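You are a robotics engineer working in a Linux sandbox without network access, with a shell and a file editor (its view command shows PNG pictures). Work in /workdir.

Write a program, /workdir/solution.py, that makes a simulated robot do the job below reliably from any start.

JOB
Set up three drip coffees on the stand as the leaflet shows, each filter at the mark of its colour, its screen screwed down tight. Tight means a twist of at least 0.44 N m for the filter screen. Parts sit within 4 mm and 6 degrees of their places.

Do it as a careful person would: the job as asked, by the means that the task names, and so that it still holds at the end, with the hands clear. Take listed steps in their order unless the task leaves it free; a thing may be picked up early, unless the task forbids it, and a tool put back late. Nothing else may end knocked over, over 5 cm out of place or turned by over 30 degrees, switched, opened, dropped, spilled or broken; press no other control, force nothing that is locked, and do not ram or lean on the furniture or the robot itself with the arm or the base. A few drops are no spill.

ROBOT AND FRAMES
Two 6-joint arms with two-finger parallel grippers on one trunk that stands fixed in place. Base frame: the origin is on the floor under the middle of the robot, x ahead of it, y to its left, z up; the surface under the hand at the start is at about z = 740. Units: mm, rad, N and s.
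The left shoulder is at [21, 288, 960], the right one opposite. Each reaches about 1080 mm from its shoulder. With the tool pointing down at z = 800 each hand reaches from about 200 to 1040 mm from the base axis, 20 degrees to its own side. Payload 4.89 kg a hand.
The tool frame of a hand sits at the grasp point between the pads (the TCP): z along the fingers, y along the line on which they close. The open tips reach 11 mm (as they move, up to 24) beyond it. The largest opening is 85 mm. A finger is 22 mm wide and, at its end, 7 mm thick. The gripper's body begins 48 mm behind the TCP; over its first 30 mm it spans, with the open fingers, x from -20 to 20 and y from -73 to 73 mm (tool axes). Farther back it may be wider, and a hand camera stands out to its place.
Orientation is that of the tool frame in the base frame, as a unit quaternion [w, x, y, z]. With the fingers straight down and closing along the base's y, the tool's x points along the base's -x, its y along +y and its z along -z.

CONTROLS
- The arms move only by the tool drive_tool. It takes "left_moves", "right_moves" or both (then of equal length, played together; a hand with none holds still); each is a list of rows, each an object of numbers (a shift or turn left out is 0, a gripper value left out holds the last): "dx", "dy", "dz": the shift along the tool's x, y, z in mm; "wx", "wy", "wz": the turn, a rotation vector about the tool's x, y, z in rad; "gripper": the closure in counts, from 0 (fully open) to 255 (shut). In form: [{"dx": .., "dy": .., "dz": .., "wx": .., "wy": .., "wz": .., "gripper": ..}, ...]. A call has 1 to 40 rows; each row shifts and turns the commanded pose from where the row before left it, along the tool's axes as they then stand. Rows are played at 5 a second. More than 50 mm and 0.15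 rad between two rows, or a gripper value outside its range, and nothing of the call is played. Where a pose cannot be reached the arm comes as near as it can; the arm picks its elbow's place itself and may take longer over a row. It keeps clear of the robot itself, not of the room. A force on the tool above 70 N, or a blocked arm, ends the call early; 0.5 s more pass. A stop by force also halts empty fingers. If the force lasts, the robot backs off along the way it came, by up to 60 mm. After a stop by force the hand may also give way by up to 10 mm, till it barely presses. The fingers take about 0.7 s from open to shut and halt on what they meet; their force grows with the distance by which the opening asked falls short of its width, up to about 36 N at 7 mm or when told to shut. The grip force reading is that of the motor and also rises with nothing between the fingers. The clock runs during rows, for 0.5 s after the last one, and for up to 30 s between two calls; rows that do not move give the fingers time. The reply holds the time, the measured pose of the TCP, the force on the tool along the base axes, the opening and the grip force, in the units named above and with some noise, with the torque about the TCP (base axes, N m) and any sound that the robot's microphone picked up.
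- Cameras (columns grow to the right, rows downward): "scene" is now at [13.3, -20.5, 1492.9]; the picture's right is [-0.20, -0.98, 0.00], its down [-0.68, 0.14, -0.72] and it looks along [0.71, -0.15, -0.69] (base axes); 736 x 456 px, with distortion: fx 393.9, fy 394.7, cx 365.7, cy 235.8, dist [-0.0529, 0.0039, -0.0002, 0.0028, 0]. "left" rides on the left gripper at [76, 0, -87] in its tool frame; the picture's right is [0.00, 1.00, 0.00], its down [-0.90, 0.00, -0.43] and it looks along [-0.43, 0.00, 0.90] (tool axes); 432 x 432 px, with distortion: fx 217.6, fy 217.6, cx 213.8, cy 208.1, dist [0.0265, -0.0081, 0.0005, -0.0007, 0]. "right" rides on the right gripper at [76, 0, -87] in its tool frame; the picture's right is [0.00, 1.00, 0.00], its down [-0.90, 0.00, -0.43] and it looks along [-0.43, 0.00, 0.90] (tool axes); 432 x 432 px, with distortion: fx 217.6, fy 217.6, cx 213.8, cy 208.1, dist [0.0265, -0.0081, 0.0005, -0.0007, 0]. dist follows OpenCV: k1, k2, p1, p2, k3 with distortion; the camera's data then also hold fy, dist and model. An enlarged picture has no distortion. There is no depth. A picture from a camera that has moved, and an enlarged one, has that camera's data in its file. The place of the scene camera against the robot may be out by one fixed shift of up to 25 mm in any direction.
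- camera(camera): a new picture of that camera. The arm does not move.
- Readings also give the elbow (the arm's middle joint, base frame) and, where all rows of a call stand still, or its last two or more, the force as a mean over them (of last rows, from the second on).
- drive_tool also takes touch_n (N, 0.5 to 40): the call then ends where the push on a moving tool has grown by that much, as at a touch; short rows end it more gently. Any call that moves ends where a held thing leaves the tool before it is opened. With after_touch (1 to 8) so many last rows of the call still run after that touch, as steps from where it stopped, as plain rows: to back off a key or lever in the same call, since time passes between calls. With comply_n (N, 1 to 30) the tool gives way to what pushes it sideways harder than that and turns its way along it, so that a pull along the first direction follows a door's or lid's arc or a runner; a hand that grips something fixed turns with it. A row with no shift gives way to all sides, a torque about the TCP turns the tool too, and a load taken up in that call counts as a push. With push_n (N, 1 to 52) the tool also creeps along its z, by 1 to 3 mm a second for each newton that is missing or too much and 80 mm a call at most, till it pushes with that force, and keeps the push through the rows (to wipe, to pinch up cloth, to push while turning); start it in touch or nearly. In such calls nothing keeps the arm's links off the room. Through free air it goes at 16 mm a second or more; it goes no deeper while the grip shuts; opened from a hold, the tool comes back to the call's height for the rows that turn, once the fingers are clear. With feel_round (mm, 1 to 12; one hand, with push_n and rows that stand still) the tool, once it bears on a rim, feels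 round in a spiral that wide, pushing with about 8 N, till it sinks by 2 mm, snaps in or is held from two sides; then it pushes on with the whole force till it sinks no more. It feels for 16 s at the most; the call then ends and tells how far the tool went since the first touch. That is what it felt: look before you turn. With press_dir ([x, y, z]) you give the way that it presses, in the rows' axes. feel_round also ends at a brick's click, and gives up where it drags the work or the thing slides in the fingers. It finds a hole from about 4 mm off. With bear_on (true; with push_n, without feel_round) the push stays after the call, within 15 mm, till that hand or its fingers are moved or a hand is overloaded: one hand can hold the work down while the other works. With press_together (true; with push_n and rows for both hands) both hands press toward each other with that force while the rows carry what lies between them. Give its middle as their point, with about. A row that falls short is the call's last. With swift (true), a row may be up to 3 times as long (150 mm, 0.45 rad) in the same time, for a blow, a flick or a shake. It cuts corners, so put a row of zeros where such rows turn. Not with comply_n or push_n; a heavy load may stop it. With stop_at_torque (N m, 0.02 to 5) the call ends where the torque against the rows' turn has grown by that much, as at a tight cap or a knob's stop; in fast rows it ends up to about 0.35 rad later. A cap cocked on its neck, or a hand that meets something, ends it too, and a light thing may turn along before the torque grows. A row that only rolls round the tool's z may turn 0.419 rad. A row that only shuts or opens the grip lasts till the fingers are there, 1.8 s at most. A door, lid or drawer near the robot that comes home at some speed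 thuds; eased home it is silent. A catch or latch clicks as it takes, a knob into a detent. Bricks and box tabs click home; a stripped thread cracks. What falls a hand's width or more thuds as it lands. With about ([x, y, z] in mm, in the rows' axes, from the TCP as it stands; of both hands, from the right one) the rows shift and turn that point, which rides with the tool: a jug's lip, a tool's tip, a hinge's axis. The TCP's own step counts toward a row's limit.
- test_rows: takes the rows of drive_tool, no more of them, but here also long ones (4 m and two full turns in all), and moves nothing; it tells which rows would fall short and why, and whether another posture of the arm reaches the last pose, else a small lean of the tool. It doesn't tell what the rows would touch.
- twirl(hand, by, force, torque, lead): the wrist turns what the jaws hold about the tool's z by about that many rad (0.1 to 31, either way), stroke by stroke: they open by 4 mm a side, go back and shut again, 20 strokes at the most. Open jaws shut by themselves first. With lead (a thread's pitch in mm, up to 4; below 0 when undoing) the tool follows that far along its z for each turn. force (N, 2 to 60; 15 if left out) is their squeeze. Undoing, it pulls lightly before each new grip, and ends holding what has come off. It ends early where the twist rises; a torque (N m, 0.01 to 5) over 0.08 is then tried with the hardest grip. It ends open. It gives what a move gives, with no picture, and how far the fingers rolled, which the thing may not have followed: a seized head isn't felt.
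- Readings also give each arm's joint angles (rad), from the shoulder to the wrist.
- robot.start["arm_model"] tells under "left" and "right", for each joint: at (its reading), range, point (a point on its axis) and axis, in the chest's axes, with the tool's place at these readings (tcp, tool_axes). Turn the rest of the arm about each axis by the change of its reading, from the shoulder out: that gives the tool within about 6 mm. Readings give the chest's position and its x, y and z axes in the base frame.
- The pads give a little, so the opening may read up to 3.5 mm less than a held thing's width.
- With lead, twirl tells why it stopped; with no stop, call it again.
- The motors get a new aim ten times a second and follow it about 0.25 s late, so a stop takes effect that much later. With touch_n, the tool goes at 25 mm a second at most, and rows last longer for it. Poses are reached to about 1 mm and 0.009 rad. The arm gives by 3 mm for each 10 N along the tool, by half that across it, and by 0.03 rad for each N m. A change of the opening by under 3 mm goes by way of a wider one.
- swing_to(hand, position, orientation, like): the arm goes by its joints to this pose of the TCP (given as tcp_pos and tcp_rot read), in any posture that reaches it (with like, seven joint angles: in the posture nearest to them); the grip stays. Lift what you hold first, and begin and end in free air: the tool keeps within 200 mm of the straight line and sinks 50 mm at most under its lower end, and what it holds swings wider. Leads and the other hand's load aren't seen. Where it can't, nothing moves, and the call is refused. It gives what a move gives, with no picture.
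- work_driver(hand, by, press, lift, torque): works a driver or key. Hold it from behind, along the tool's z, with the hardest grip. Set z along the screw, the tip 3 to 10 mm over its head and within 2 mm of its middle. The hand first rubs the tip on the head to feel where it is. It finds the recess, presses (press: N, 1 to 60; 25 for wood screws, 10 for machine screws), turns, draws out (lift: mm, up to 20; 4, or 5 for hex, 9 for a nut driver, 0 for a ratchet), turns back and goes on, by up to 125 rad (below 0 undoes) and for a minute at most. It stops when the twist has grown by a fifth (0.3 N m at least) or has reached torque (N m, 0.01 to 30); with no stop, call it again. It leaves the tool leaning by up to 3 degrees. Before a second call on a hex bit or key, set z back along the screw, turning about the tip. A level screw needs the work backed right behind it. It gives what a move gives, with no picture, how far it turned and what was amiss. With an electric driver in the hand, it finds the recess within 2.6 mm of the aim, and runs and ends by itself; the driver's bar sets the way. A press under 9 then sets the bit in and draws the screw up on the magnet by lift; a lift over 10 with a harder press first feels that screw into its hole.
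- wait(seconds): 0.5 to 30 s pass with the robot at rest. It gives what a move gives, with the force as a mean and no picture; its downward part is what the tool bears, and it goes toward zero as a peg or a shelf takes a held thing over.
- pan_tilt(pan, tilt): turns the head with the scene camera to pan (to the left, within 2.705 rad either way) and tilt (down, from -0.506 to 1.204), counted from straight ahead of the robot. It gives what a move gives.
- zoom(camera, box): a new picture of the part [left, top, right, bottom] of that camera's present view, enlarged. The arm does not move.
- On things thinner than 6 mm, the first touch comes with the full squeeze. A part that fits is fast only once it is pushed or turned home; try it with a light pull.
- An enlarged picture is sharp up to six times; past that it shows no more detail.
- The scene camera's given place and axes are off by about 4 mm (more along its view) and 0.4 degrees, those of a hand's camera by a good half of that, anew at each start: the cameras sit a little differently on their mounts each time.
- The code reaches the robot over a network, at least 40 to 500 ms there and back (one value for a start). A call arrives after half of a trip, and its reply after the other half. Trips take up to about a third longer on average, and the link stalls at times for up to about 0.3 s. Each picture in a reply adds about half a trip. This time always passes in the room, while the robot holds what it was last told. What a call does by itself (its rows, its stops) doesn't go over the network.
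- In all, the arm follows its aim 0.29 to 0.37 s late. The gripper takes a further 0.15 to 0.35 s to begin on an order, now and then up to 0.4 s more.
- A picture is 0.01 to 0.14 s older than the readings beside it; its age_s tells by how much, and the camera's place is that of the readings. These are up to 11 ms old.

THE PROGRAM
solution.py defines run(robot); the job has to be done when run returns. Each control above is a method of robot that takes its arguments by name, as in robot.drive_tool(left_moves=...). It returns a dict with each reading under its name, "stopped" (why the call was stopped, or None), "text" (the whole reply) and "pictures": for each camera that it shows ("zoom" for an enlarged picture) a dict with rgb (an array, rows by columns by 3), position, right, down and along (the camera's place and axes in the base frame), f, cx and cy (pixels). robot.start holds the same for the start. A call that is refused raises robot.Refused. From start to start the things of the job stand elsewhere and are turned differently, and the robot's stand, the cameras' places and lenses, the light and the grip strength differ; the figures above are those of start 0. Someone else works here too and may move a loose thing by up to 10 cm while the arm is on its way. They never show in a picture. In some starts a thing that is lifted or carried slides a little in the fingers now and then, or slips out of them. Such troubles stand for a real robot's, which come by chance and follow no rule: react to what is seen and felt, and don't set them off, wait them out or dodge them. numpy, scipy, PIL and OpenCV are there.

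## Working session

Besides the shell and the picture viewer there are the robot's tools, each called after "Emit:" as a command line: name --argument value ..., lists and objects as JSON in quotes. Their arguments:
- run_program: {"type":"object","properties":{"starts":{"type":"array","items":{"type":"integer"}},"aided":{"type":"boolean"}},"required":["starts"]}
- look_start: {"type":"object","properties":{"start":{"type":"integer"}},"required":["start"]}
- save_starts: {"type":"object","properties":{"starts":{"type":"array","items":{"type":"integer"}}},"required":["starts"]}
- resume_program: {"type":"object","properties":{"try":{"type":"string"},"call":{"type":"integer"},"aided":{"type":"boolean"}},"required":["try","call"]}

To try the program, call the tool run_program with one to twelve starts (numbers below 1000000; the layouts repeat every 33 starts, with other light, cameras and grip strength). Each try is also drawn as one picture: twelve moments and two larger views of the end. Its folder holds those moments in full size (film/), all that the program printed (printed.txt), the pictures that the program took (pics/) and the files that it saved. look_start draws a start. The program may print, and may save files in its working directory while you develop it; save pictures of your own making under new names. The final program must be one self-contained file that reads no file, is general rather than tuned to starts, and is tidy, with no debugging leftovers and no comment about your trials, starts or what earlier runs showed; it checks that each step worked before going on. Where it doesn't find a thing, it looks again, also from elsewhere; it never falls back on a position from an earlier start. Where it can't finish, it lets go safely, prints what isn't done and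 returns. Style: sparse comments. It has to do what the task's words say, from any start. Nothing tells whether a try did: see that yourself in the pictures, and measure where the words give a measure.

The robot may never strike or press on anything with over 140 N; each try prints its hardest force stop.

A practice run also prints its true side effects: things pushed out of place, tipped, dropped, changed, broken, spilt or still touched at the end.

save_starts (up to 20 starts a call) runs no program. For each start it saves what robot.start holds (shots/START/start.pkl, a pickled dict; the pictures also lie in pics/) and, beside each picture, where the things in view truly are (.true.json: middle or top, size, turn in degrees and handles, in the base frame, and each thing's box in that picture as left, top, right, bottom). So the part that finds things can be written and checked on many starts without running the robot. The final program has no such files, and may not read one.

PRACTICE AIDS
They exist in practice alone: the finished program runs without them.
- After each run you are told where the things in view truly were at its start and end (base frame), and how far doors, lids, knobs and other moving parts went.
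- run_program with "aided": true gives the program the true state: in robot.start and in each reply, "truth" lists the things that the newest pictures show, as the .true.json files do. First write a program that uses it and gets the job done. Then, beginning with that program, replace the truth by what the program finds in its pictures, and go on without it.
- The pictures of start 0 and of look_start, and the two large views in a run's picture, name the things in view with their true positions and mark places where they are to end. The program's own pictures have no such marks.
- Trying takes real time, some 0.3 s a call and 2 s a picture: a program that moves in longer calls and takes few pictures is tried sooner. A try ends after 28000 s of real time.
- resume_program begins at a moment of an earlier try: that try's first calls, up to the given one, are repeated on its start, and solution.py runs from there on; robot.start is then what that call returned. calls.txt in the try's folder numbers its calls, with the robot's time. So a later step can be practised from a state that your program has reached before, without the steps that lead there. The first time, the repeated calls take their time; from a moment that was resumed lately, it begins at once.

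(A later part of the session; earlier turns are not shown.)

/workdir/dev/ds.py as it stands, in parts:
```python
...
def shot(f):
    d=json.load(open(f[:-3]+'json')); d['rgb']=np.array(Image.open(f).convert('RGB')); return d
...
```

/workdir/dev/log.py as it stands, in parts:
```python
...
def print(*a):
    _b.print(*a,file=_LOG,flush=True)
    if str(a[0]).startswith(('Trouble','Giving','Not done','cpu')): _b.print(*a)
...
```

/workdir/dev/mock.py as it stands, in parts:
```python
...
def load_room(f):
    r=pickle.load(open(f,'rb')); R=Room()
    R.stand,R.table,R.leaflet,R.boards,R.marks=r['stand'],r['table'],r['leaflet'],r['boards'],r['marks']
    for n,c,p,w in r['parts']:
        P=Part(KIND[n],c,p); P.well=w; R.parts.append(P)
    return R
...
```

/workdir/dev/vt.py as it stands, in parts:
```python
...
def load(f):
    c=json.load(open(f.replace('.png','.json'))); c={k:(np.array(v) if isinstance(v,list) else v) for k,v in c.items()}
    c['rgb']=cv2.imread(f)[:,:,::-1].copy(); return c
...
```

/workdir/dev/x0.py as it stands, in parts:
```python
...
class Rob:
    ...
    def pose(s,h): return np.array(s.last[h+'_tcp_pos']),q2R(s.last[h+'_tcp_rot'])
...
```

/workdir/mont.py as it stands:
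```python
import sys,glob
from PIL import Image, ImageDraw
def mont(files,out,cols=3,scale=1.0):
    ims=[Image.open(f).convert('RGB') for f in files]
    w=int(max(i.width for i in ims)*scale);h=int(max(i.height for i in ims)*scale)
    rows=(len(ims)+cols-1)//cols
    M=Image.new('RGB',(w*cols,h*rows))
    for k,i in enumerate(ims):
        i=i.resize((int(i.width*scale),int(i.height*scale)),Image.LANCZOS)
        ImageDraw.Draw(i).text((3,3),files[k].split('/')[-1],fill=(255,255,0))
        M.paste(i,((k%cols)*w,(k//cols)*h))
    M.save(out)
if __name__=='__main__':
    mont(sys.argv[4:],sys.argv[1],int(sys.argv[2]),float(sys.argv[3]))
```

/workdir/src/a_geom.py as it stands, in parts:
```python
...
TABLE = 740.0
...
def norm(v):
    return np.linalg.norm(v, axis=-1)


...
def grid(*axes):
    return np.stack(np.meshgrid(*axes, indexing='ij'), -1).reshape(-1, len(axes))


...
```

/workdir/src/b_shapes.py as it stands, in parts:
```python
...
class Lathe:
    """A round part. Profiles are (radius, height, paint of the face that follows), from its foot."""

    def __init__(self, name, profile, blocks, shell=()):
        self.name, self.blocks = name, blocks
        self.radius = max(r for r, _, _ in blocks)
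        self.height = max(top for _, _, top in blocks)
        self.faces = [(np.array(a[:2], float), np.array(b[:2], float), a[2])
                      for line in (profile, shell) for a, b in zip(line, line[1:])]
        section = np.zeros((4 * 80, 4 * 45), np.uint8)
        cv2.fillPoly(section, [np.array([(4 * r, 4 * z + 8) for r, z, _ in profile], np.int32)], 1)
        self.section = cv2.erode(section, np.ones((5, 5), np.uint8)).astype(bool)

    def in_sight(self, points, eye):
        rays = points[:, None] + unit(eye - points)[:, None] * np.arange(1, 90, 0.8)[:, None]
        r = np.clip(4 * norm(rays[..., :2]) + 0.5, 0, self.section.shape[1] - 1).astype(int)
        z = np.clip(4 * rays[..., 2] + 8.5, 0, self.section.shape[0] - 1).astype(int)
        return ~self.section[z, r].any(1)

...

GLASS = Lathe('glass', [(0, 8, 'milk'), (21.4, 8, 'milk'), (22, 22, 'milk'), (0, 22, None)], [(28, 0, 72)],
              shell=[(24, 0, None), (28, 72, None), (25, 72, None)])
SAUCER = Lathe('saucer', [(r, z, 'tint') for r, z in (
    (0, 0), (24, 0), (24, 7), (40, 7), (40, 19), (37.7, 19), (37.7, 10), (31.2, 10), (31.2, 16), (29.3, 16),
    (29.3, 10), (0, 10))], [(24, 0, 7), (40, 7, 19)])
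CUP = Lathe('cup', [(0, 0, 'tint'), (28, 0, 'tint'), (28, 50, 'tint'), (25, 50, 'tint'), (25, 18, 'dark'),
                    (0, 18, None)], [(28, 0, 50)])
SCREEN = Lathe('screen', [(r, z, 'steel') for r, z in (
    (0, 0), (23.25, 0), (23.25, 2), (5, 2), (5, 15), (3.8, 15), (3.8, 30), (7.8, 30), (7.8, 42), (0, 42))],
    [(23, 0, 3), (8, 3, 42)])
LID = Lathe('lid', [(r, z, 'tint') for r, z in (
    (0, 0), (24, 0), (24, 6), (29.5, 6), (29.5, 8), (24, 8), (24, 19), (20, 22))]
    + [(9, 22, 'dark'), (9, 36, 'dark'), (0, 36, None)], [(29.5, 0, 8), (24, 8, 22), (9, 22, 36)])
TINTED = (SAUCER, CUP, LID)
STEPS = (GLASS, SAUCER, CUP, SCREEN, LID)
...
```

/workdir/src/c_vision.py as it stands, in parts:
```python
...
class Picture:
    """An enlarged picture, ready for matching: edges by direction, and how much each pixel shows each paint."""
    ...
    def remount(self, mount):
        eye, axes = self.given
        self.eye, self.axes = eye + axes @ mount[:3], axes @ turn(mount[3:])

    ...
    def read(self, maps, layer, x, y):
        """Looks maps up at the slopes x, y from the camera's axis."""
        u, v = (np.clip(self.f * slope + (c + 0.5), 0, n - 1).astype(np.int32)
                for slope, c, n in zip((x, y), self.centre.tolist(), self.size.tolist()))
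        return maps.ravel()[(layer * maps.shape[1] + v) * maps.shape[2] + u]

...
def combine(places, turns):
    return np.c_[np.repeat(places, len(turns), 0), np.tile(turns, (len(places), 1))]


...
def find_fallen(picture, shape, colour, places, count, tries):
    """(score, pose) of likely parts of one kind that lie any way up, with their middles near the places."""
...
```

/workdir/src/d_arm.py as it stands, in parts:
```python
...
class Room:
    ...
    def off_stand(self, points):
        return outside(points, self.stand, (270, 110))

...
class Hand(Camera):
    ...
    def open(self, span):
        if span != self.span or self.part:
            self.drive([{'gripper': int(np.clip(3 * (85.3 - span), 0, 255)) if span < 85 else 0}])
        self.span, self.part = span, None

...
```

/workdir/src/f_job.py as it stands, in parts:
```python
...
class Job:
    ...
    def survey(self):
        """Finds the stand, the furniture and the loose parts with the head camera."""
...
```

```bash
cd /workdir; sed -n 341,660p src/f_job.py
```

```text
                if taken:
                    self.place(self.hands[side], give, goal, well)
                return
        raise NoWay(f'no free way for the {part}')

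    def costs(self, part, pose, setting, skip=()):
        choices = grips(part.shape, part.fallen)
        return {side: grip_costs(self.room, side, choices, pose, [part, *skip], setting) for side in SIDES}

    @staticmethod
    def least(costs):
        return min(cost.min() for cost, _ in costs.values())

    @staticmethod
    def plans(part, take, give):
        return sorted(((cost, side, *rest) for side in SIDES
                       for cost, *rest in transfers(grips(part.shape, part.fallen), take[side], give[side])),
                      key=lambda plan: plan[0])

    def detour(self, part, near, onward=None):
        """(cost, plans, spot) for moving a part to a free spot, from which it may have to go on."""
        take, options = self.costs(part, part.pose, False), [(NEVER, [], None)]
        for rank, spot in enumerate(free_spots(self.room, part, near)):
            first = self.plans(part, take, self.costs(part, spot, True))
            second = self.plans(part, self.costs(part, spot, False), onward) if first and onward else [(0,)]
            if first and second:
                options.append((first[0][0] + second[0][0] + 0.2 * rank, first, spot))
        return min(options, key=lambda option: option[0])

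    def make_way(self, point, works):
        """Moves aside a loose part near the point, without which the thing to be done works; tells if there is one."""
        room = self.room
        near = sorted(room.loose(), key=lambda part: norm(part.pose[:2] - point))
        for skip in [[part] for part in near[:6]] + [near[:count] for count in range(2, len(near) + 1)]:
            for part in skip if works(skip) else ():
                aside = room.table[:2] + (170, np.copysign(380, part.pose[1] - room.stand[1]))
                _, plans, spot = self.detour(part, aside)
                if plans:
                    self.carry(part, plans, spot)
                    return True
        return False

    def uncover(self, part, pose, setting, seat=()):
        """Clears the way for taking a part, or for setting it down."""
        def works(skip):
            return part not in skip and self.least(self.costs(part, pose, setting, [*seat, *skip])) < NEVER

        if not self.make_way(pose[:2], works):
            raise Trouble(f'there is no room to move the {part}')

    def put_right(self, part):
        """Stands a part that has fallen over, or lies on the stand, on a free spot."""
        _, plans, spot = self.detour(part, (self.room.table[0] + 130, part.pose[1]))
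        if plans:
            self.carry(part, plans, spot)
        else:
            self.uncover(part, part.pose, False)

    def add_one(self, shape):
        """Brings one more part of this shape to its stack, or at least nearer to it."""
        room = self.room
        pairs = [(part, well) for part in room.loose() if part.shape is shape for well in room.open_wells(part)]
        if not pairs:
            raise Trouble(f'a {shape.name} is missing')
        takes = {part: self.costs(part, part.pose, False) for part in dict(pairs)}
        seats = [room.stack(well)[2:3] + room.stack(well)[-1:] for well in range(3)]
        gives = {well: self.costs(part, room.seat(shape, well), True, seats[well])
                 for well, part in {well: part for part, well in pairs}.items()}

        def rank(option):
            """Far wells come first, so that no hand has to reach over a finished one."""
            plans, part, well = option
            if not plans:
                return NEVER + self.least(takes[part])
            return plans[0][0] - norm(room.wells()[well, :2] - ARM_BASE[:2] * (1, SIDES[plans[0][1]])) / 15

        plans, part, well = min(((self.plans(part, takes[part], gives[well]), part, well) for part, well in pairs),
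                                key=rank)
        direct = plans[0][0] if plans else NEVER
        if direct > 20 or self.setbacks > 3:
            cost, first, spot = self.detour(part, (room.table[0] + 70, room.stand[1]), gives[well])
            if first and (cost + 2 < direct or self.setbacks > 3):
                return self.carry(part, first, spot)
        if plans:
            self.carry(part, plans, room.seat(shape, well), well)
        elif self.least(gives[well]) < NEVER:
            self.uncover(part, part.pose, False)
        else:
            self.uncover(part, room.seat(shape, well), True, seats[well])

    # ---- the stand

    def bring_stand(self):
        """Shifts the empty stand, by the web between two wells, to where both hands can work on every well."""
        room = self.room
        goal = stand_move(room)
        if goal is None:
            if not self.make_way(room.stand[:2], lambda skip: stand_move(room, skip) is not None):
                self.stand_moves = NEVER
            return
        self.stand_moves += 1

        def web(stand, x, rise):
            return stand[:3] + spin(stand[5]) @ (x, 8, 21.5 + rise)

        options = []
        for side, x, quarter in product(SIDES, (-47, 47), (-np.pi / 2, np.pi / 2)):
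            stops = [(web(pose, x, rise), tool(pose[5] + quarter))
                     for pose in (room.stand, goal) for rise in (16, BACK)]
            spare, roll, gap = room.judge(side, *map(np.array, zip(*stops)), hand_balls(62))
            options.append((strain(spare, roll, gap).max() + NEVER * (np.ptp(roll) > 2), side, x, quarter))
        cost, side, x, quarter = min(options)
        if cost >= NEVER:
            raise Trouble('the stand cannot be taken')
        hand = self.hands[side]
        hand.open(62)
        self.travel(hand, web(room.stand, x, BACK), tool(room.stand[5] + quarter))
        self.sight_stand(hand, x, 100)
        hand.glide(web(room.stand, x, 16), tool(room.stand[5] + quarter))
        if not hand.feel(hand.position - 16 * UP) and hand.close(43):
            hand.glide(hand.position + 5 * UP)
            hand.move(np.r_[web(goal, x, 0)[:2], hand.position[2]], tool(goal[5] + quarter), step=4, touch_n=8)
            hand.feel(hand.position - 10 * UP, 8)
            angle = np.arctan2(hand.rotation[1, 0], hand.rotation[0, 0]) - quarter
            room.stand = np.r_[(hand.position - spin(angle) @ (x, 8, 0))[:2], room.stand[2:5], angle]
        hand.open(62)
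        hand.glide(hand.position + (BACK + 30) * UP)
        self.sight_stand(hand, x, 100)

    # ---- screwing

    def tighten(self, well):
        """One hand holds the cup while the other screws the screen down."""
        room = self.room
        plan = screwing_plan(room, well)
        if plan is None:
            if not self.make_way(room.wells()[well, :2], lambda skip: screwing_plan(room, well, skip) is not None):
                raise Trouble('there is no room to screw the screen down')
            return
        _, turner, holder, (position, rotation), stroke, deep = plan
        turner, holder, ahead = self.hands[turner], self.hands[holder], rotation[:, 2]
        cup, screen = room.stack(well)[2:]
        turner.open(26)
        self.travel(turner, np.r_[cup.pose[:2], KNOB_HEIGHT + 20], tool(stroke[0]), [screen])
        holder.open(70)
        self.travel(holder, position - BACK * ahead, rotation, alone=False)
        try:
            holder.glide(position - 45 * ahead, rotation)
            holder.aim(np.zeros(3), position - 45 * ahead)
            if holder.feel(holder.position + 45 * ahead, 5) or not holder.close(56):
                raise Trouble(f'the fingers missed the {cup}')
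            across = unit(holder.rotation[:2, 1])
            centre = cup.pose[:2] + ((holder.position[:2] - cup.pose[:2]) @ across) * across
            self.run_down(turner, centre, stroke, deep)
            self.twists[well] = self.wrench(turner, holder)
            screen.pose[2] = SEATS[SCREEN] - THREAD + SCREEN.height / 2
        finally:
            turner.ease()
            turner.open(19)
            turner.move(np.r_[turner.position[:2], KNOB_HEIGHT + 20], step=12)
            holder.open(70)
            holder.back_off()
            self.park(holder)

    def run_down(self, hand, centre, stroke, deep):
        """Turns the knob stroke by stroke until it resists, and ends with the fingertips on the screen's disc."""
        def heading():
            angle = np.arctan2(hand.rotation[1, 0], hand.rotation[0, 0]) - stroke.mean()
            return stroke.mean() + (angle + np.pi) % (2 * np.pi) - np.pi

        def roll_to(goal):
            rows = int(abs(goal - heading()) / 0.4) + 1
            if hand.drive([{'wz': (heading() - goal) / rows}] * rows):
                raise Trouble('the wrist was stopped')

        tips, turned, count = np.array([0, 0, 20.0]), 0.0, int((stroke[0] - stroke[1]) / 0.2)
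        while turned < 32:
            roll_to(stroke[0])
            hand.glide(np.r_[centre, KNOB_HEIGHT - min(1 + turned / 3.5, THREAD)], tool(stroke[0]), 8)
            hand.aim(tips, np.r_[centre, 0])
            if not hand.close(16):
                raise Trouble('the fingers missed the knob')
            stopped = hand.drive([{'dz': 0.5}] + [{'wz': 0.2, 'dz': 0.057}] * count, stop_at_torque=0.15)
            turned += stroke[0] - heading()
            hand.open(19 if stopped else 24)
            if stopped:
                roll_to(deep)
                hand.aim(tips, np.r_[centre, 0])
                hand.feel(np.r_[hand.position[:2], DISC_HEIGHT - 4], 6)
                if hand.position[2] < DISC_HEIGHT + 1.8:
                    return
                hand.glide(np.r_[hand.position[:2], KNOB_HEIGHT - 2], step=10)
                turned += 1
        raise Trouble('the screen does not screw down')

    def wrench(self, hand, holder):
        """Tightens the screen and gives the twist reached. The knob alone slips, so the tips bear on the disc too."""
        start, rotation, best = hand.position, hand.rotation, 0.0
        for attempt in range(4):
            if attempt:
                hand.glide(hand.position + 3 * UP)
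                hand.glide(start + 3 * UP, rotation)
                hand.feel(start - 3 * UP, 6)
            if not hand.close(16):
                raise Trouble('the fingers missed the knob')
            twists = [0.0]
            for row in range(25):
                lack = PUSH - hand.push()
                if best > AMPLY_TIGHT or hand.drive([{'dz': min(0.22 * lack, 7), 'wz': 0.06 * (row > 2)}]):
                    break
                twists.append((hand.read('wrist_torque')[2] - holder.read('wrist_torque')[2]) / 2)
                best = max(best, np.mean(twists[-2:]))
            hand.ease()
            hand.open(19)
            if best > (TIGHT if attempt else AMPLY_TIGHT):
                break
        return best

    # ---- the whole

    def advance(self):
        """Takes the next step; tells whether there was one."""
        room = self.room
        depths = [len(room.stack(well)) for well in range(3)]
        strays = [part for part in room.loose() if part.fallen or room.off_stand(part.pose) < 0]
        unscrewed = [well for well in range(3) if depths[well] == 4 and well not in self.twists]
        if strays:
            self.put_right(max(strays, key=lambda part: part.pose[2]))
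        elif not any(depths) and self.stand_moves < 3 and not workable(room, room.stand, 19):
            self.bring_stand()
        elif unscrewed:
            self.tighten(unscrewed[0])
        elif min(depths) < len(STEPS):
            self.add_one(STEPS[min(depths)])
        else:
            return False
        return True

    def review(self):
        hand = self.go_and_look(self.room.stand[:3] + 140 * UP, 220)
        for well in range(3) if hand else ():
            self.verify(hand, self.room.stack(well)[-1], self.room.seat(LID, well), 6)

    def set_aside(self, hand):
        """Puts what a hand still holds on a free spot, or failing that straight down."""
        part, options = hand.part, []
        roll = posture(hand.side, hand.position, hand.rotation)[1]
        for spot in free_spots(self.room, part, hand.position[:2]):
            cost, rolls = grip_costs(self.room, hand.side, [hand.grip], spot, [], True)
            cost = cost[0] + np.abs(rolls[0] - roll)
            options.append((cost.min(), HEADINGS[np.argmin(cost)], spot))
        for cost, heading, spot in sorted(options, key=lambda option: option[0]):
            if cost < NEVER:
                with suppress(NoWay):
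                    return self.place(hand, heading, spot)
        hand.feel(np.r_[hand.position[:2], TABLE])
        hand.open(hand.grip.opening)
        hand.back_off()

    def empty_hands(self):
        for hand in self.hands.values():
            if hand.part and hand.holds():
                self.set_aside(hand)
            elif hand.part:
                hand.open(hand.grip.opening)

    def look_round(self):
        self.survey()
        if not self.begun:
            self.calibrate()
        self.search()
        self.begun = True

    def work(self):
        mishaps, upset = 0, True
        for _ in range(120):
            try:
                if upset:
                    self.empty_hands()
                    self.look_round()
                    upset = False
                if not self.advance():
                    return self.review()
                self.setbacks = 0
            except Exception as trouble:
                print('Trouble:', trouble)
                mishaps, self.setbacks, upset = mishaps + 1, self.setbacks + 1, True
                if mishaps > 16 or self.setbacks > 6:
                    break
        print('Giving up.')

    def leave(self):
        for _ in range(2):
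            try:
                self.empty_hands()
                for hand in self.hands.values():
                    self.park(hand)
                return
            except Exception as trouble:
                print('Trouble:', trouble)

    def report(self):
        for well in range(3):
            undone = [shape.name for shape in STEPS[len(self.room.stack(well)):]]
            undone += ['screwing the screen tight'] * bool(self.twists.get(well, 0) < TIGHT)
            if undone:
                print(f'Not done at well {well + 1}:', ', '.join(undone))


def run(robot):
    job = Job(robot)
    job.work()
    job.leave()
    job.report()
```

```bash
cd /workdir; for f in log mock ds t3 ov m1; do echo "#### $f"; cat dev/$f.py; done
```

```text
#### log


# ---- dev logging
import time as _t, pickle as _pk
_T0=_t.time()
import builtins as _b
_LOG=open('log.txt','w')
def print(*a):
    _b.print(*a,file=_LOG,flush=True)
    if str(a[0]).startswith(('Trouble','Giving','Not done','cpu')): _b.print(*a)
def _now(job): return '%5.0f/%4.0f'%(job.hands['left'].readings['t'],_t.time()-_T0)
_TRUTH={}
def _near(name,p):
    T=[t for t in _TRUTH.get('last') or [] if name in t['name']]
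    if not T: return ''
    t=min(T,key=lambda t:norm(np.array(t['centre'])-p[:3]))
    return 'truth d=%s tilt %s'%(np.round(p[:3]-t['centre'],1),t['tilt'])
class _Spy:
    def __init__(s,robot): s._r=robot; s.start=robot.start; s.Refused=robot.Refused; s.n=0
    def __getattr__(s,name):
        def call(**kw):
            r=getattr(s._r,name)(**kw); s.n+=1
            if r.get('truth'):
                for t in r['truth']: _TRUTH.setdefault('all',{})[(t['name'],)+tuple(np.round(np.array(t['centre'][:2])/25))]=t
                _TRUTH['last']=r['truth']; _TRUTH['n']=s.n
            if name=='drive_tool':
                ex=[l for l in r['text'].split('\n') if not l.startswith(('t:','left','right','chest','head','stopped'))]
                if ex: print('    #%d'%s.n,str(ex)[:260])
                if r['stopped'] and 'as much as was asked' not in r['stopped']: print('    #%d STOP'%s.n,r['stopped'][:160])
            return r
        return call
def _wrap(cls,name,before=None,after=None):
    f=getattr(cls,name)
    def g(self,*a,**k):
        if before: before(self,*a,**k)
        r=f(self,*a,**k)
        if after: after(self,r,*a,**k)
        return r
    setattr(cls,name,g)
_r=lambda v,n=1:np.round(v,n)+0
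_wrap(Job,'measure',after=lambda j,r,h,part,pose,*a,**k:print('  #%d measure'%j.robot.n,part,'%.2f'%r[0],_r(r[1][:3]),'moved',_r(r[1][:3]-pose[:3]),'tilt %.1f'%np.degrees(norm(r[1][3:5])),_near(part.shape.name,r[1])))
_wrap(Job,'inspect',after=lambda j,r,h:print('    held',_r(h.held[0]),_r(np.degrees(h.held[1])),'open',h.read('opening')))
_wrap(Job,'pick',before=lambda j,h,part,hd,ln:print(_now(j),'#%d PICK'%j.robot.n,part,_r(part.pose[:3],0),h.side,'head %.0f lean %.0f'%(np.degrees(hd),np.degrees(ln))))
_wrap(Job,'place',before=lambda j,h,hd,ln,goal,well=None:print(_now(j),'#%d PLACE'%j.robot.n,h.part,_r(goal[:3]),well,'head %.0f'%np.degrees(hd)))
_wrap(Job,'tighten',before=lambda j,w:print(_now(j),'#%d TIGHTEN'%j.robot.n,w))
_wrap(Job,'bring_stand',before=lambda j:print(_now(j),'#%d BRING'%j.robot.n,_r(j.room.stand,2)))
_wrap(Job,'sight_stand',after=lambda j,r,h:print('  stand',_r(j.room.stand,2),_near('stand',j.room.stand)))
_wrap(Hand,'feel',after=lambda h,r,p,*a:print('    feel',h.side,r,'short',_r(h.position-p),'F',h.read('ft_force')))
_wrap(Hand,'aim',after=lambda h,r,point,target:print('    aim',_r((target-h.position-h.rotation@point)[:2],2)))
def _room(j,r=None):
    R=j.room; print(_now(j),'#%d'%j.robot.n,'stand',_r(R.stand,2),R.marks,'table',_r(R.table[[0,1,5]],2),'leaflet',_r(R.leaflet[[0,1,5]],2),'boards',[_r(b[[0,1,5]],2).tolist() for b in R.boards],'missing',[(s.name,c) for s,c in j.missing()],'shift',_r(j.scene_shift))
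_wrap(Job,'survey',after=_room)
_calibrate=calibrate
def calibrate(pictures,stand):
    m,s=_calibrate(pictures,stand); print('  mount',_r(m[:3],2),_r(np.degrees(m[3:]),2),'stand',_r(s[:2],2),_r(np.degrees(s[5]),2),len(pictures),_near('stand',s)); return m,s
def _dump(j,r=None):
    _room(j); R=j.room
    _pk.dump(dict(stand=R.stand,table=R.table,leaflet=R.leaflet,boards=R.boards,marks=R.marks,parts=[(p.shape.name,p.colour,p.pose,p.well) for p in R.parts],mounts={s:h.mount for s,h in j.hands.items()},shift=j.scene_shift),open('room.pkl','wb'))
_wrap(Job,'calibrate',after=_dump)
_plan=screwing_plan
def screwing_plan(*a):
    p=_plan(*a)
    if p and len(a)==2: print('  screwing',round(p[0],1),p[1],'holder z',_r(p[3][1][:,2],2),_r(np.degrees(p[4]),0),round(np.degrees(p[5])))
    return p
def _yaws(h):
    return [(t['name'][-3:],t['yaw']) for t in _TRUTH.get('last') or [] if t['name'][-3:] in('een','cup') and norm(np.array(t['centre'][:2])-h.position[:2])<15],_TRUTH.get('n')
def _tell(j,r=None):
    print('  truth',[(t['name'],t['centre'],t['tilt']) for t in _TRUTH.get('last') or [] if t['tilt']>12 or t['centre'][2]<700])
_wrap(Job,'survey',after=_tell)
_wrap(Job,'review',before=lambda j:print(_now(j),'#%d REVIEW'%j.robot.n))
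_drive=Hand.drive
def _d(h,rows,**o):
    r=_drive(h,rows,**o)
    if 'push_n' in o or 'stop_at_torque' in o: print('    tw',bool(r),h.read('wrist_torque')[2],h.readings[('left' if h.side=='right' else 'right')+'_wrist_torque'][2],h.read('ft_force'),h.read('tcp_pos'),h.read('opening'),_yaws(h))
    return r
Hand.drive=_d
_run=run
def run(robot):
    import resource
    _run(_Spy(robot))
    print('cpu %.0f s, real %.0f s, peak %.0f MB'%(_t.process_time(),_t.time()-_T0,resource.getrusage(0).ru_maxrss/1e3))
#### mock
"""Kinematic mock: checks the planner on true layouts without the simulator."""
import sys,pickle,json,time,glob
sys.path.insert(0,'/workdir')
import numpy as np
src=''.join(open(f).read() for f in sorted(glob.glob('/workdir/src/[a-y]_*.py')))
exec(compile(src,'sol','exec'))
KIND={'glass':GLASS,'saucer':SAUCER,'cup':CUP,'screen':SCREEN,'lid':LID}
def load_room(f):
    r=pickle.load(open(f,'rb')); R=Room()
    R.stand,R.table,R.leaflet,R.boards,R.marks=r['stand'],r['table'],r['leaflet'],r['boards'],r['marks']
    for n,c,p,w in r['parts']:
        P=Part(KIND[n],c,p); P.well=w; R.parts.append(P)
    return R
class Bot:
    Refused=RuntimeError
    def __init__(s):
        s.start=pickle.load(open('/workdir/shots/3/start.pkl','rb')); s.rows=0; s.calls=0
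        s.p={k:PARKED[k].copy() for k in SIDES}; s.R={k:tool(np.pi) for k in SIDES}
        s.start.update(s.rd())
    def rd(s):
        d={'stopped':None,'t':s.rows*.2+s.calls*.9}
        for k in SIDES:
            d[k+'_tcp_pos']=s.p[k].tolist(); d[k+'_tcp_rot']=np.roll(Rotation.from_matrix(s.R[k]).as_quat(),1).tolist(); d[k+'_wrist_torque']=[0,0,0]
        return d
    def drive_tool(s,**kw):
        s.calls+=1
        for k in SIDES:
            for r in kw.get(k+'_moves',[]):
                d=np.array([r.get(a,0) for a in('dx','dy','dz')],float); w=np.array([r.get(a,0) for a in('wx','wy','wz')],float)
                assert norm(d)<=50 and (norm(w)<=.15 or (norm(w[:2])==0 and norm(w)<=.419)),r
                s.p[k]=s.p[k]+s.R[k]@d; s.R[k]=s.R[k]@turn(w); s.rows+=1
                sp,ro,_=posture(k,s.p[k],s.R[k])
                if sp<-0.5: print('   !! out of reach',k,np.round(s.p[k]),round(float(sp),1))
        return s.rd()
#### ds
"""Dataset of close-ups from logged runs."""
import re,glob,os,json,pickle,numpy as np
from PIL import Image
def vec(s): return np.array([float(x) for x in s.split()])
def shot(f):
    d=json.load(open(f[:-3]+'json')); d['rgb']=np.array(Image.open(f).convert('RGB')); return d
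def items(pattern='/workdir/runs/0[12][781]_*/'):
    for d in sorted(glob.glob(pattern)):
        if not os.path.exists(d+'room.pkl') or not os.path.exists(d+'log.txt'): continue
        calls=[int(l.split()[0]) for l in open(d+'calls.txt') if l.split() and l.split()[-1]=='zoom']
        pics=sorted(glob.glob(d+'pics/*_zoom.png'),key=lambda f:int(os.path.basename(f).split('_')[0]))
        pic=dict(zip(calls,pics)); room=pickle.load(open(d+'room.pkl','rb'))
        L=open(d+'log.txt').read().split('\n'); side=None; ctx=None; lean=0
        for i,l in enumerate(L):
            m=re.search(r'PICK (.*?) \[.*\] (\w+) head (\S+) lean (\S+)',l)
            if m: side,ctx,lean,name=m[2],'pick',float(m[4]),m[1]
            m=re.search(r'PLACE (.*?) \[(.*)\] (\w+) head',l)
            if m: ctx='place'; goal=vec(m[2]); well=m[3]; name=m[1]; felt=False
            if 'REVIEW' in l: ctx='review'
            if 'feel' in l: felt=True
            m=re.match(r'\s+#(\d+) measure (.*?) (\d\.\d\d) \[(.*?)\] moved \[(.*?)\] tilt (\S+) truth d=\[(.*?)\] tilt (\d+)',l)
            if m and ctx!='review':
                kind=ctx if ctx=='pick' else 'held' if 'held' in L[i+1] else 'check' if felt else 'seat'
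                est=vec(m[4])
                yield dict(run=d.split('/')[-2],n=int(m[1]),file=pic.get(int(m[1])),name=m[2],score=float(m[3]),est=est,prior=est-vec(m[5]),tilt=float(m[6]),
                    truth=est-vec(m[7]),ttilt=int(m[8]),kind=kind,lean=lean,mount=room['mounts'][side],goal=goal if ctx=='place' else None,well=well if ctx=='place' else None,line=i,L=L)
#### t3
"""Offline survey on logged overview pictures; saves rooms."""
import sys; sys.path.insert(0,'/workdir/dev')
from mock import *
from ds import shot
import os
def kind(name):
    sh=KIND.get(name.split()[-1]); c=name.split()[0]
    return sh,(c if c in COLOURS else 'tint')
def truth(s): return json.load(open(glob.glob(f'/workdir/shots/{s}/pics/*scene*.true.json')[0]))['things']
class B:
    def __init__(s,files): s.start=pickle.load(open('shots/3/start.pkl','rb')); s.f=list(files)
    def pan_tilt(s,**k): pass
    def zoom(s,**k): return {'pictures':{'zoom':shot(s.f.pop(0))}}
if __name__=='__main__':
  import collections; SC=collections.defaultdict(list)
  fp=find_parts
  for d in sorted(glob.glob('runs/018_start*')):
    s=int(d.split('start')[1]); j=Job(B(sorted(glob.glob(d+'/pics/*_zoom.png'),key=lambda f:int(os.path.basename(f).split('_')[0]))[:4])); j.park=lambda h:None
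    log=[]
    def find_parts(*a):
        r=fp(*a); log.extend((a[1],a[2],sc,p) for sc,p in r); return r
    t=time.time(); j.survey(); T=truth(s); st=[x for x in T if 'stand' in x['name']][0]; sh=np.array(st['centre'])-j.room.stand[:3]
    err=[min((norm(p.pose[:3]+sh-x['centre']) for x in T if kind(x['name'])==p.kind),default=-1) for p in j.room.parts]
    true=collections.defaultdict(float); false=0
    for shp,c,sc,p in log:
        e,i=min(((norm(p[:3]+sh-x['centre']),i) for i,x in enumerate(T) if kind(x['name'])==(shp,c)),default=(99,0))
        if e<25: true[i]=max(true[i],sc)
        elif sc>false: false=sc; fn=shp.name
    print(s,'%.0fs'%(time.time()-t),[(a.name,b) for a,b in j.missing()],'err',np.round(sorted(err)[-3:]),'low',[(T[i]['name'][-6:],round(float(v),2)) for i,v in sorted(true.items(),key=lambda x:x[1])[:3]],'false %.2f'%false,fn,np.round(j.room.table[:2]+sh[:2]),flush=True)
#### ov
import sys; sys.path.insert(0,'/workdir/dev'); sys.path.insert(0,'/workdir')
from mock import *
from ds import items,shot
from PIL import Image
def shape_of(it): 
    s=KIND[it['name'].split()[-1]]; return s,(it['name'].split()[0] if s in TINTED else 'tint')
def draw(sh,P,shape,pose,k=2,col=(0,255,0)):
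    im=cv2.resize(sh['rgb'],None,fx=k,fy=k,interpolation=cv2.INTER_CUBIC)
    for u,v in P.edges: im[int(k*v+k/2),int(k*u+k/2)]=(255,0,255)
    _,(fr,),(pts,_,_,_)=next(shape.views(P.eye,pose[None]))
    for u,v in P.project(pose[:3]+pts@fr.T): cv2.circle(im,(int(k*u+k/2),int(k*v+k/2)),2,col,-1)
    return im
def save(ims,cols,f='/workdir/pics/a.png'):
    while len(ims)%cols: ims.append(0*ims[0])
    Image.fromarray(np.vstack([np.hstack(ims[i:i+cols]) for i in range(0,len(ims),cols)])).save(f)
#### m1
import sys; sys.path.insert(0,'/workdir/dev')
from meas import *
D='/workdir/runs/003_start3/pics/'
# hand-picked extreme points: (image, u_left, u_right, v_top, v_bottom) in px of each circle
obs={
'cup':((650,-318,740),{
 'rim_o':[('003',67,371,32,370),('006',81,367,202,384),('008',85,360,302,346)],
 'rim_i':[('003',84,355,52,353),('006',96,352,211,376)],
 'coffee':[('003',104,333,78,333),('006',None,None,None,264)],
 'foot':[('006',None,None,43,None),('008',94,352,51,None)],
 'post':[('003',208,229,202,224),('006',214,233,None,235)]}),
'screen':((741,-493,748),{
 'disc':[('012',88,349,60,347),('014',90,356,21,218),('016',85,363,45,None)],
 'knobtop':[('012',166,274,154,270),('014',171,273,266,334),('016',175,274,None,341)],
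 'knobbot':[('016',176,273,250,None),('014',173,271,213,None)],
 'tubetop':[('016',194,255,165,None),('014',195,252,162,None)]}),
'lid':((689,-591,740),{
 'flange':[('023',69,369,35,365),('021',68,374,53,None),('019',63,377,102,None)],
 'dome':[('023',94,343,66,342),('021',96,347,119,None),('019',93,347,179,None)],
 'dometop':[('023',110,327,87,326),('021',113,330,146,None),('019',110,330,202,249)],
 'knob':[('023',167,269,154,268),('021',172,272,251,312),('019',171,269,293,310)],
 'domefoot':[('021',94,349,78,None),('019',90,350,119,None)]}),
'saucer':((739,136,748),{
 'rim_o':[('027',31,398,-1,403),('029',37,399,118,361),('032',44,398,223,301)],
 'rim_i':[('027',42,387,11,393),('029',48,387,127,354)],
 'ring_o':[('027',72,356,53,365),('029',79,356,142,331),('032',84,357,None,284)],
 'ring_i':[('027',82,347,63,356),('029',87,348,149,326)],
 'floor':[('027',90,338,73,348),('029',None,None,None,305),('032',None,None,None,259)],
 'wallfoot':[('029',46,393,80,None),('032',45,394,163,None)]}),
'glass':((858,272,748),{
 'rim_o':[('039',72,361,53,371),('036',79,353,259,426),('034',97,343,None,394)],
 'rim_i':[('039',84,348,None,357),('036',91,342,269,418)],
 'milk':[('039',125,305,115,312),('036',124,306,113,246),('034',122,311,134,191)],
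 'milkbot':[('036',None,None,80,None),('034',127,305,76,None)],
 'foot':[('036',None,None,53,None),('034',115,316,39,None)]})}
cams={}
def cam(n):
    if n not in cams: cams[n]=load(D+n+'_zoom.png')
    return cams[n]
names=[(k,c) for k in obs for c in obs[k][1]]
x0=np.r_[np.zeros(12),np.zeros(10),np.tile([20.,20.],len(names))]
def res(x):
    out=[x[:3]/2,x[3:6]/.004,x[6:9]/2,x[9:12]/.004,x[12:22]/.3]
    for i,(k,c) in enumerate(names):
        j=list(obs).index(k); o=np.array(obs[k][0],float); o[:2]+=x[12+2*j:14+2*j]
        e=x[:6] if j<3 else x[6:12]
        for n,*m in obs[k][1][c]:
            p=proj(cam(n),circ(o,*x[22+2*i:24+2*i],360),e); ex=[p[:,0].min(),p[:,0].max(),p[:,1].min(),p[:,1].max()]
            out.append([a-(b-.5) for a,b in zip(ex,m) if b is not None])
    return np.concatenate(out)
s=least_squares(res,x0,loss='soft_l1')
print(np.round(s.x[:12],4),np.round(s.x[12:22],2),np.std(s.fun))
for i,n in enumerate(names): print(n,np.round(s.x[22+2*i:24+2*i],2))
```

```bash
cd /workdir; sed -i "s/true=collections.defaultdict(float); false=0/true=collections.defaultdict(float); false=0; fn=''/" dev/t3.py; OMP_NUM_THREADS=1 OPENBLAS_NUM_THREADS=1 timeout 560 python dev/t3.py; ls runs
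```

```text
0 25s [] err [7. 7. 8.] low [] false 0.00  [ 609. -121.]
1 19s [] err [ 8. 11. 11.] low [] false 0.00  [643. -63.]
10 18s [] err [ 8.  9. 10.] low [] false 0.00  [659. -73.]
11 21s [] err [7. 7. 9.] low [] false 0.00  [ 610. -118.]
16 23s [('screen', 'tint')] err [8. 9. 9.] low [] false 0.00  [660. -65.]
2 21s [] err [6. 7. 7.] low [] false 0.00  [ 610. -170.]
4 20s [] err [ 9.  9. 10.] low [] false 0.00  [ 593. -117.]
5 22s [] err [10. 12. 14.] low [] false 0.00  [659. -67.]
6 21s [] err [ 8. 10. 10.] low [] false 0.00  [594. -66.]
7 22s [('saucer', 'red')] err [6. 7. 9.] low [] false 0.00  [642. -70.]
8 23s [] err [ 7.  7. 10.] low [] false 0.00  [ 593. -121.]
9 21s [] err [7. 9. 9.] low [] false 0.00  [658. -68.]
002_start0
003_start3
004_start3
005_start3
006_start3
007_start3
008_start3
009_start3
010_start3
011_start3
012_start3
013_start3
014_start13
015_start0
015_start1
015_start2
015_start3
016_start3
017_start3
018_start0
018_start1
018_start10
018_start11
018_start16
018_start2
018_start4
018_start5
018_start6
018_start7
018_start8
018_start9
019_start9
020_start8
021_start7
021_start8
```

```bash
cd /workdir; python - <<'E'
s=open('dev/t3.py').read()
s=s.replace("    t=time.time(); j.survey()","    import mock; mock.find_parts=find_parts\n    t=time.time(); j.survey()")
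open('dev/t3.py','w').write(s)
E
export OMP_NUM_THREADS=1 OPENBLAS_NUM_THREADS=1; timeout 560 python dev/t3.py > /tmp/t3.txt 2>&1 &
cd /workdir; grep -n "zoom" runs/018_start0/calls.txt | tail -12; ls runs/018_start0/pics/*zoom.png | tail -12; tail -20 runs/018_start0/log.txt | cut -c1-250; wait; cat /tmp/t3.txt
```

```text
269:269 764.9 s zoom
272:272 776.7 s zoom
275:275 789.5 s zoom
278:278 796.6 s zoom
279:279 796.9 s zoom
280:280 797.2 s zoom
281:281 797.6 s zoom
283:283 815.4 s zoom
286:286 819.8 s zoom
290:290 829.7 s zoom
294:294 842.5 s zoom
295:295 844.5 s zoom
runs/018_start0/pics/309_zoom.png
runs/018_start0/pics/312_zoom.png
runs/018_start0/pics/316_zoom.png
runs/018_start0/pics/319_zoom.png
runs/018_start0/pics/320_zoom.png
runs/018_start0/pics/321_zoom.png
runs/018_start0/pics/322_zoom.png
runs/018_start0/pics/324_zoom.png
runs/018_start0/pics/327_zoom.png
runs/018_start0/pics/332_zoom.png
runs/018_start0/pics/336_zoom.png
runs/018_start0/pics/337_zoom.png
  540/1085 #197 stand [ 816.21 -193.34  752.      0.      0.      0.  ] ['red', 'gold', 'blue'] table [ 608.29 -121.76    0.  ] leaflet [ 1.0198e+03 -1.5635e+02  1.6000e-01] boards [[798.32, 201.44, -0.1], [818.29, -441.72, 0.0]] missing [('glass', '
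  truth [('red drip saucer', [673.0, 215.0, 756.0], 20), ('milk glass', [750.0, -17.0, 766.0], 87), ('blue filter cup', [949.0, -348.0, 772.0], 17)]
Trouble: a glass is missing
  626/1217 #226 stand [ 816.21 -193.34  752.      0.      0.      0.  ] ['red', 'gold', 'blue'] table [ 608.25 -121.78    0.  ] leaflet [ 1.02027e+03 -1.56060e+02  1.60000e-01] boards [[797.37, 194.17, -0.09], [818.28, -441.7, 0.0]] missing [('glass'
  truth [('red drip saucer', [673.0, 215.0, 756.0], 20), ('milk glass', [750.0, -17.0, 766.0], 87), ('blue filter cup', [949.0, -348.0, 772.0], 17)]
Trouble: a glass is missing
  714/1327 #255 stand [ 816.21 -193.34  752.      0.      0.      0.  ] ['red', 'gold', 'blue'] table [ 608.26 -121.68    0.  ] leaflet [ 1.02019e+03 -1.56220e+02  1.60000e-01] boards [[797.45, 194.35, -0.1], [818.28, -441.68, 0.0]] missing [('glass'
  truth [('red drip saucer', [673.0, 215.0, 756.0], 20), ('milk glass', [750.0, -17.0, 766.0], 87), ('blue filter cup', [949.0, -348.0, 772.0], 17)]
Trouble: a glass is missing
  795/1425 #281 stand [ 816.21 -193.34  752.      0.      0.      0.  ] ['red', 'gold', 'blue'] table [ 608.3  -121.89    0.  ] leaflet [ 1.01991e+03 -1.56300e+02  1.60000e-01] boards [[797.5, 194.36, -0.1], [818.28, -441.74, 0.0]] missing [('glass',
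  truth [('red drip saucer', [673.0, 215.0, 756.0], 20), ('milk glass', [750.0, -17.0, 766.0], 87), ('blue filter cup', [949.0, -348.0, 772.0], 17)]
  830/1458 #290 PICK glass [726.  -7. 781.] right head 330 lean 0
  #295 measure glass 0.44 [736.7 -11.5 779.8] moved [-9.2 -2.4  0.9] tilt 18.1 truth d=[-13.3   5.5  13.8] tilt 87
    feel right False short [0.1 0.9 0.8] F [0.8, -0.4, 0.1]
Trouble: the fingers missed the glass
Giving up: the fingers missed the glass
Not done at well 1: glass, saucer, cup, screen, lid, screwing down
Not done at well 2: saucer, cup, screen, lid, screwing down
Not done at well 3: saucer, cup, screen, lid, screwing down
cpu 243 s, real 1492 s, peak 226 MB
0 23s [] err [7. 7. 8.] low [('er cup', 0.47), ('er cup', 0.58), ('screen', 0.62)] false 0.41 lid [ 609. -121.]
1 20s [] err [ 8. 11. 11.] low [('er cup', 0.44), ('er cup', 0.58), ('er cup', 0.59)] false 0.39 screen [643. -63.]
10 19s [] err [ 8.  9. 10.] low [('er cup', 0.63), ('screen', 0.63), ('saucer', 0.64)] false 0.42 screen [659. -73.]
11 18s [] err [7. 7. 9.] low [('er cup', 0.54), (' glass', 0.6), ('er cup', 0.64)] false 0.39 screen [ 610. -118.]
16 17s [('screen', 'tint')] err [8. 9. 9.] low [(' glass', 0.61), (' glass', 0.63), ('er cup', 0.65)] false 0.44 lid [660. -65.]
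2 16s [] err [6. 7. 7.] low [('er cup', 0.58), (' glass', 0.58), ('er cup', 0.59)] false 0.45 screen [ 610. -170.]
4 18s [] err [ 9.  9. 10.] low [(' glass', 0.54), ('er cup', 0.54), (' glass', 0.58)] false 0.39 screen [ 593. -117.]
5 21s [] err [10. 12. 14.] low [('er cup', 0.52), (' glass', 0.54), ('screen', 0.64)] false 0.38 lid [659. -67.]
6 21s [] err [ 8. 10. 10.] low [(' glass', 0.56), (' glass', 0.58), ('er cup', 0.59)] false 0.41 screen [594. -66.]
7 20s [('saucer', 'red')] err [6. 7. 9.] low [('saucer', 0.38), ('er cup', 0.55), ('er cup', 0.61)] false 0.43 lid [642. -70.]
8 22s [] err [ 7.  7. 10.] low [('screen', 0.61), ('er cup', 0.61), ('screen', 0.62)] false 0.40 lid [ 593. -121.]
9 19s [] err [7. 9. 9.] low [('screen', 0.54), ('er cup', 0.59), (' glass', 0.62)] false 0.42 screen [658. -68.]
```

```bash
cd /workdir; cat > dev/t5.py <<'E'
"""Offline hunt for the lying glass."""
import sys; sys.path.insert(0,'/workdir/dev')
from mock import *
from ds import shot
from ov import draw,save
d='runs/018_start0/'
R=load_room(d+'room.pkl'); r=pickle.load(open(d+'room.pkl','rb'))
print([(str(p),np.round(p.pose[:3])) for p in R.parts if p.shape is GLASS],r['shift'])
area=R.area(6,R.table[:2]+(340,0),800)
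places = np.concatenate([combine(area, [[TABLE + 27]]),combine(area[R.off_stand(area) < 10], TABLE + grid([58, 90, 120, 150]))])
print(len(places))
for n in (320,321,322):
    sh=shot(d+f'pics/{n}_zoom.png'); P=Picture(sh); P.remount(np.r_[r['shift']@P.axes,0,0,0])
    for shape,col in ((GLASS,'tint'),(SCREEN,'tint'),(CUP,'blue'),(SAUCER,'red'),(LID,'gold')):
        t=time.time(); L=find_fallen(P,shape,col,places,12,2)
        print(n,shape.name,'%.1fs'%(time.time()-t),[(round(float(s),2),np.round(p[:3]).tolist(),round(np.degrees(norm(p[3:])))) for s,p in sorted(L,key=lambda x:-x[0])[:5]])
E
export OMP_NUM_THREADS=1 OPENBLAS_NUM_THREADS=1; python dev/t5.py
```

```text
[('glass', array([956., 295., 781.])), ('glass', array([924., 200., 781.])), ('glass', array([911.,  98., 781.]))] [ 4.8549469  15.05141877 -5.51223484]
21705
320 glass 7.1s [(0.69, [755.0, -16.0, 761.0], 86), (0.36, [631.0, 83.0, 767.0], 49), (0.31, [732.0, -10.0, 767.0], 112), (0.31, [987.0, 19.0, 758.0], 90), (0.3, [787.0, 1.0, 759.0], 77)]
320 screen 12.2s [(0.76, [752.0, -21.0, 785.0], 136), (0.65, [758.0, -21.0, 761.0], 163), (0.63, [698.0, -0.0, 775.0], 160), (0.51, [705.0, -8.0, 795.0], 100), (0.4, [964.0, 34.0, 765.0], 91)]
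320 cup 7.7s [(0.6, [774.0, 107.0, 764.0], 133), (0.48, [765.0, 90.0, 763.0], 129), (0.33, [873.0, -62.0, 767.0], 132), (0.33, [728.0, 102.0, 784.0], 7), (0.3, [732.0, 64.0, 771.0], 98)]
320 saucer 9.6s [(0.64, [671.0, 215.0, 758.0], 21), (0.35, [691.0, 179.0, 769.0], 50), (0.25, [686.0, 259.0, 766.0], 132), (0.24, [675.0, 244.0, 756.0], 131), (0.24, [648.0, 204.0, 758.0], 21)]
320 lid 7.1s [(0.55, [671.0, -44.0, 764.0], 102), (0.46, [646.0, -45.0, 765.0], 175), (0.44, [677.0, -26.0, 747.0], 127), (0.36, [701.0, -53.0, 754.0], 67), (0.26, [694.0, -16.0, 742.0], 99)]
321 glass 12.8s [(0.57, [819.0, -186.0, 786.0], 1), (0.57, [815.0, -185.0, 790.0], 1), (0.55, [812.0, -185.0, 792.0], 1), (0.5, [914.0, -187.0, 785.0], 1), (0.49, [910.0, -186.0, 789.0], 1)]
321 screen 17.9s [(0.82, [745.0, -22.0, 790.0], 140), (0.79, [748.0, -23.0, 792.0], 128), (0.67, [758.0, -368.0, 765.0], 0), (0.6, [826.0, -191.0, 744.0], 163), (0.59, [913.0, -188.0, 750.0], 164)]
321 cup 9.3s [(0.68, [975.0, -360.0, 752.0], 17), (0.53, [807.0, 104.0, 735.0], 133), (0.46, [773.0, 90.0, 755.0], 129), (0.44, [918.0, -338.0, 780.0], 96), (0.38, [883.0, -64.0, 761.0], 128)]
321 saucer 10.4s [(0.61, [670.0, 215.0, 756.0], 41), (0.33, [680.0, 175.0, 781.0], 50), (0.31, [711.0, 220.0, 756.0], 47), (0.29, [693.0, -222.0, 808.0], 70), (0.28, [707.0, 240.0, 766.0], 48)]
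321 lid 8.4s [(0.66, [856.0, -416.0, 762.0], 1), (0.66, [689.0, -49.0, 742.0], 108), (0.54, [843.0, -409.0, 755.0], 173), (0.47, [633.0, -59.0, 774.0], 150), (0.47, [658.0, -25.0, 764.0], 132)]
322 glass 10.6s [(0.56, [817.0, -186.0, 788.0], 1), (0.56, [819.0, -187.0, 786.0], 1), (0.54, [814.0, -185.0, 791.0], 1), (0.5, [911.0, -186.0, 788.0], 1), (0.5, [917.0, -188.0, 783.0], 1)]
322 screen 15.8s [(0.75, [840.0, -670.0, 755.0], 0), (0.66, [842.0, -194.0, 757.0], 101), (0.62, [754.0, -366.0, 769.0], 1), (0.62, [819.0, -504.0, 768.0], 0), (0.54, [755.0, -176.0, 815.0], 156)]
322 cup 8.4s [(0.69, [980.0, -362.0, 748.0], 17), (0.48, [927.0, -341.0, 774.0], 95), (0.25, [989.0, -363.0, 765.0], 166), (0.25, [820.0, -260.0, 881.0], 113), (0.21, [904.0, -340.0, 762.0], 141)]
322 saucer 9.2s [(0.54, [663.0, -693.0, 785.0], 135), (0.5, [679.0, -672.0, 806.0], 134), (0.46, [693.0, -662.0, 816.0], 135), (0.37, [744.0, -684.0, 794.0], 134), (0.31, [792.0, -681.0, 797.0], 134)]
322 lid 7.8s [(0.65, [856.0, -416.0, 763.0], 1), (0.53, [835.0, -405.0, 762.0], 174), (0.38, [1105.0, -528.0, 766.0], 173), (0.37, [656.0, -62.0, 774.0], 120), (0.31, [1150.0, -550.0, 756.0], 15)]
```

```bash
cd /workdir; python - <<'E'
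import re
s=open('src/b_shapes.py').read()
s=s.replace('''    """A round part. Profiles are (radius, height, paint of the face that follows), from its foot."""

    def __init__(self, name, profile, blocks, shell=()):
        self.name, self.blocks = name, blocks
''','''    """A round part. Profiles are (radius, height, paint of the face that follows), from its foot."""

    def __init__(self, name, profile, blocks, rests, shell=()):
        self.name, self.blocks, self.rests = name, blocks, np.radians(rests)
''')
s=s.replace('''    def in_sight(self, points, eye):''','''    def depth(self, tilt):
        """How far its lowest point lies under its middle."""
        return max(r * np.sin(tilt) + (self.height / 2 - z) * np.cos(tilt) for r, *ends in self.blocks for z in ends)

    def in_sight(self, points, eye):''')
a=s.index("GLASS = Lathe"); b=s.index("TINTED =")
s=s[:a]+'''# After each profile: the part as a pile of (radius, bottom, top), and the tilts at which it lies still.
GLASS = Lathe('glass', [(0, 8, 'milk'), (21.4, 8, 'milk'), (22, 22, 'milk'), (0, 22, None)],
              [(28, 0, 72)], (0, 87, 180), shell=[(24, 0, None), (28, 72, None), (25, 72, None)])
SAUCER = Lathe('saucer', [(r, z, 'tint') for r, z in (
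    (0, 0), (24, 0), (24, 7), (40, 7), (40, 19), (37.7, 19), (37.7, 10), (31.2, 10), (31.2, 16), (29.3, 16),
    (29.3, 10), (0, 10))], [(24, 0, 7), (40, 7, 19)], (0, 180))
CUP = Lathe('cup', [(0, 0, 'tint'), (28, 0, 'tint'), (28, 50, 'tint'), (25, 50, 'tint'), (25, 18, 'dark'),
                    (0, 18, None)], [(28, 0, 50)], (0, 90, 180))
SCREEN = Lathe('screen', [(r, z, 'steel') for r, z in (
    (0, 0), (23.25, 0), (23.25, 2), (5, 2), (5, 15), (3.8, 15), (3.8, 30), (7.8, 30), (7.8, 42), (0, 42))],
    [(23, 0, 3), (8, 3, 42)], (0, 111))
LID = Lathe('lid', [(r, z, 'tint') for r, z in (
    (0, 0), (24, 0), (24, 6), (29.5, 6), (29.5, 8), (24, 8), (24, 19), (20, 22))]
    + [(9, 22, 'dark'), (9, 36, 'dark'), (0, 36, None)], [(29.5, 0, 8), (24, 8, 22), (9, 22, 36)], (0, 126))
'''+s[b:]
open('src/b_shapes.py','w').write(s)
E
grep -n "find_fallen\|locate" src/*.py; python mont.py pics/a.png 1 1 runs/018_start0/pics/320_zoom.png runs/018_start0/pics/321_zoom.png
```

```text
src/c_vision.py:204:def find_fallen(picture, shape, colour, places, count, tries):
src/d_arm.py:272:    def locate(self, shape, colour, point):
src/d_arm.py:277:        return best_of(find_fallen(picture, shape, colour, places[places[:, 2] > TABLE], 1, 10))
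src/f_job.py:148:            leads = [lead for picture in pictures for lead in find_fallen(picture, *kind, places, 12, 2)]
src/f_job.py:151:                                  (camera.locate(*kind, pose[:3]) for _, pose in leads))
src/f_job.py:198:            score, pose = best_of([(score, pose), hand.locate(*part.kind, part.pose[:3])])
```

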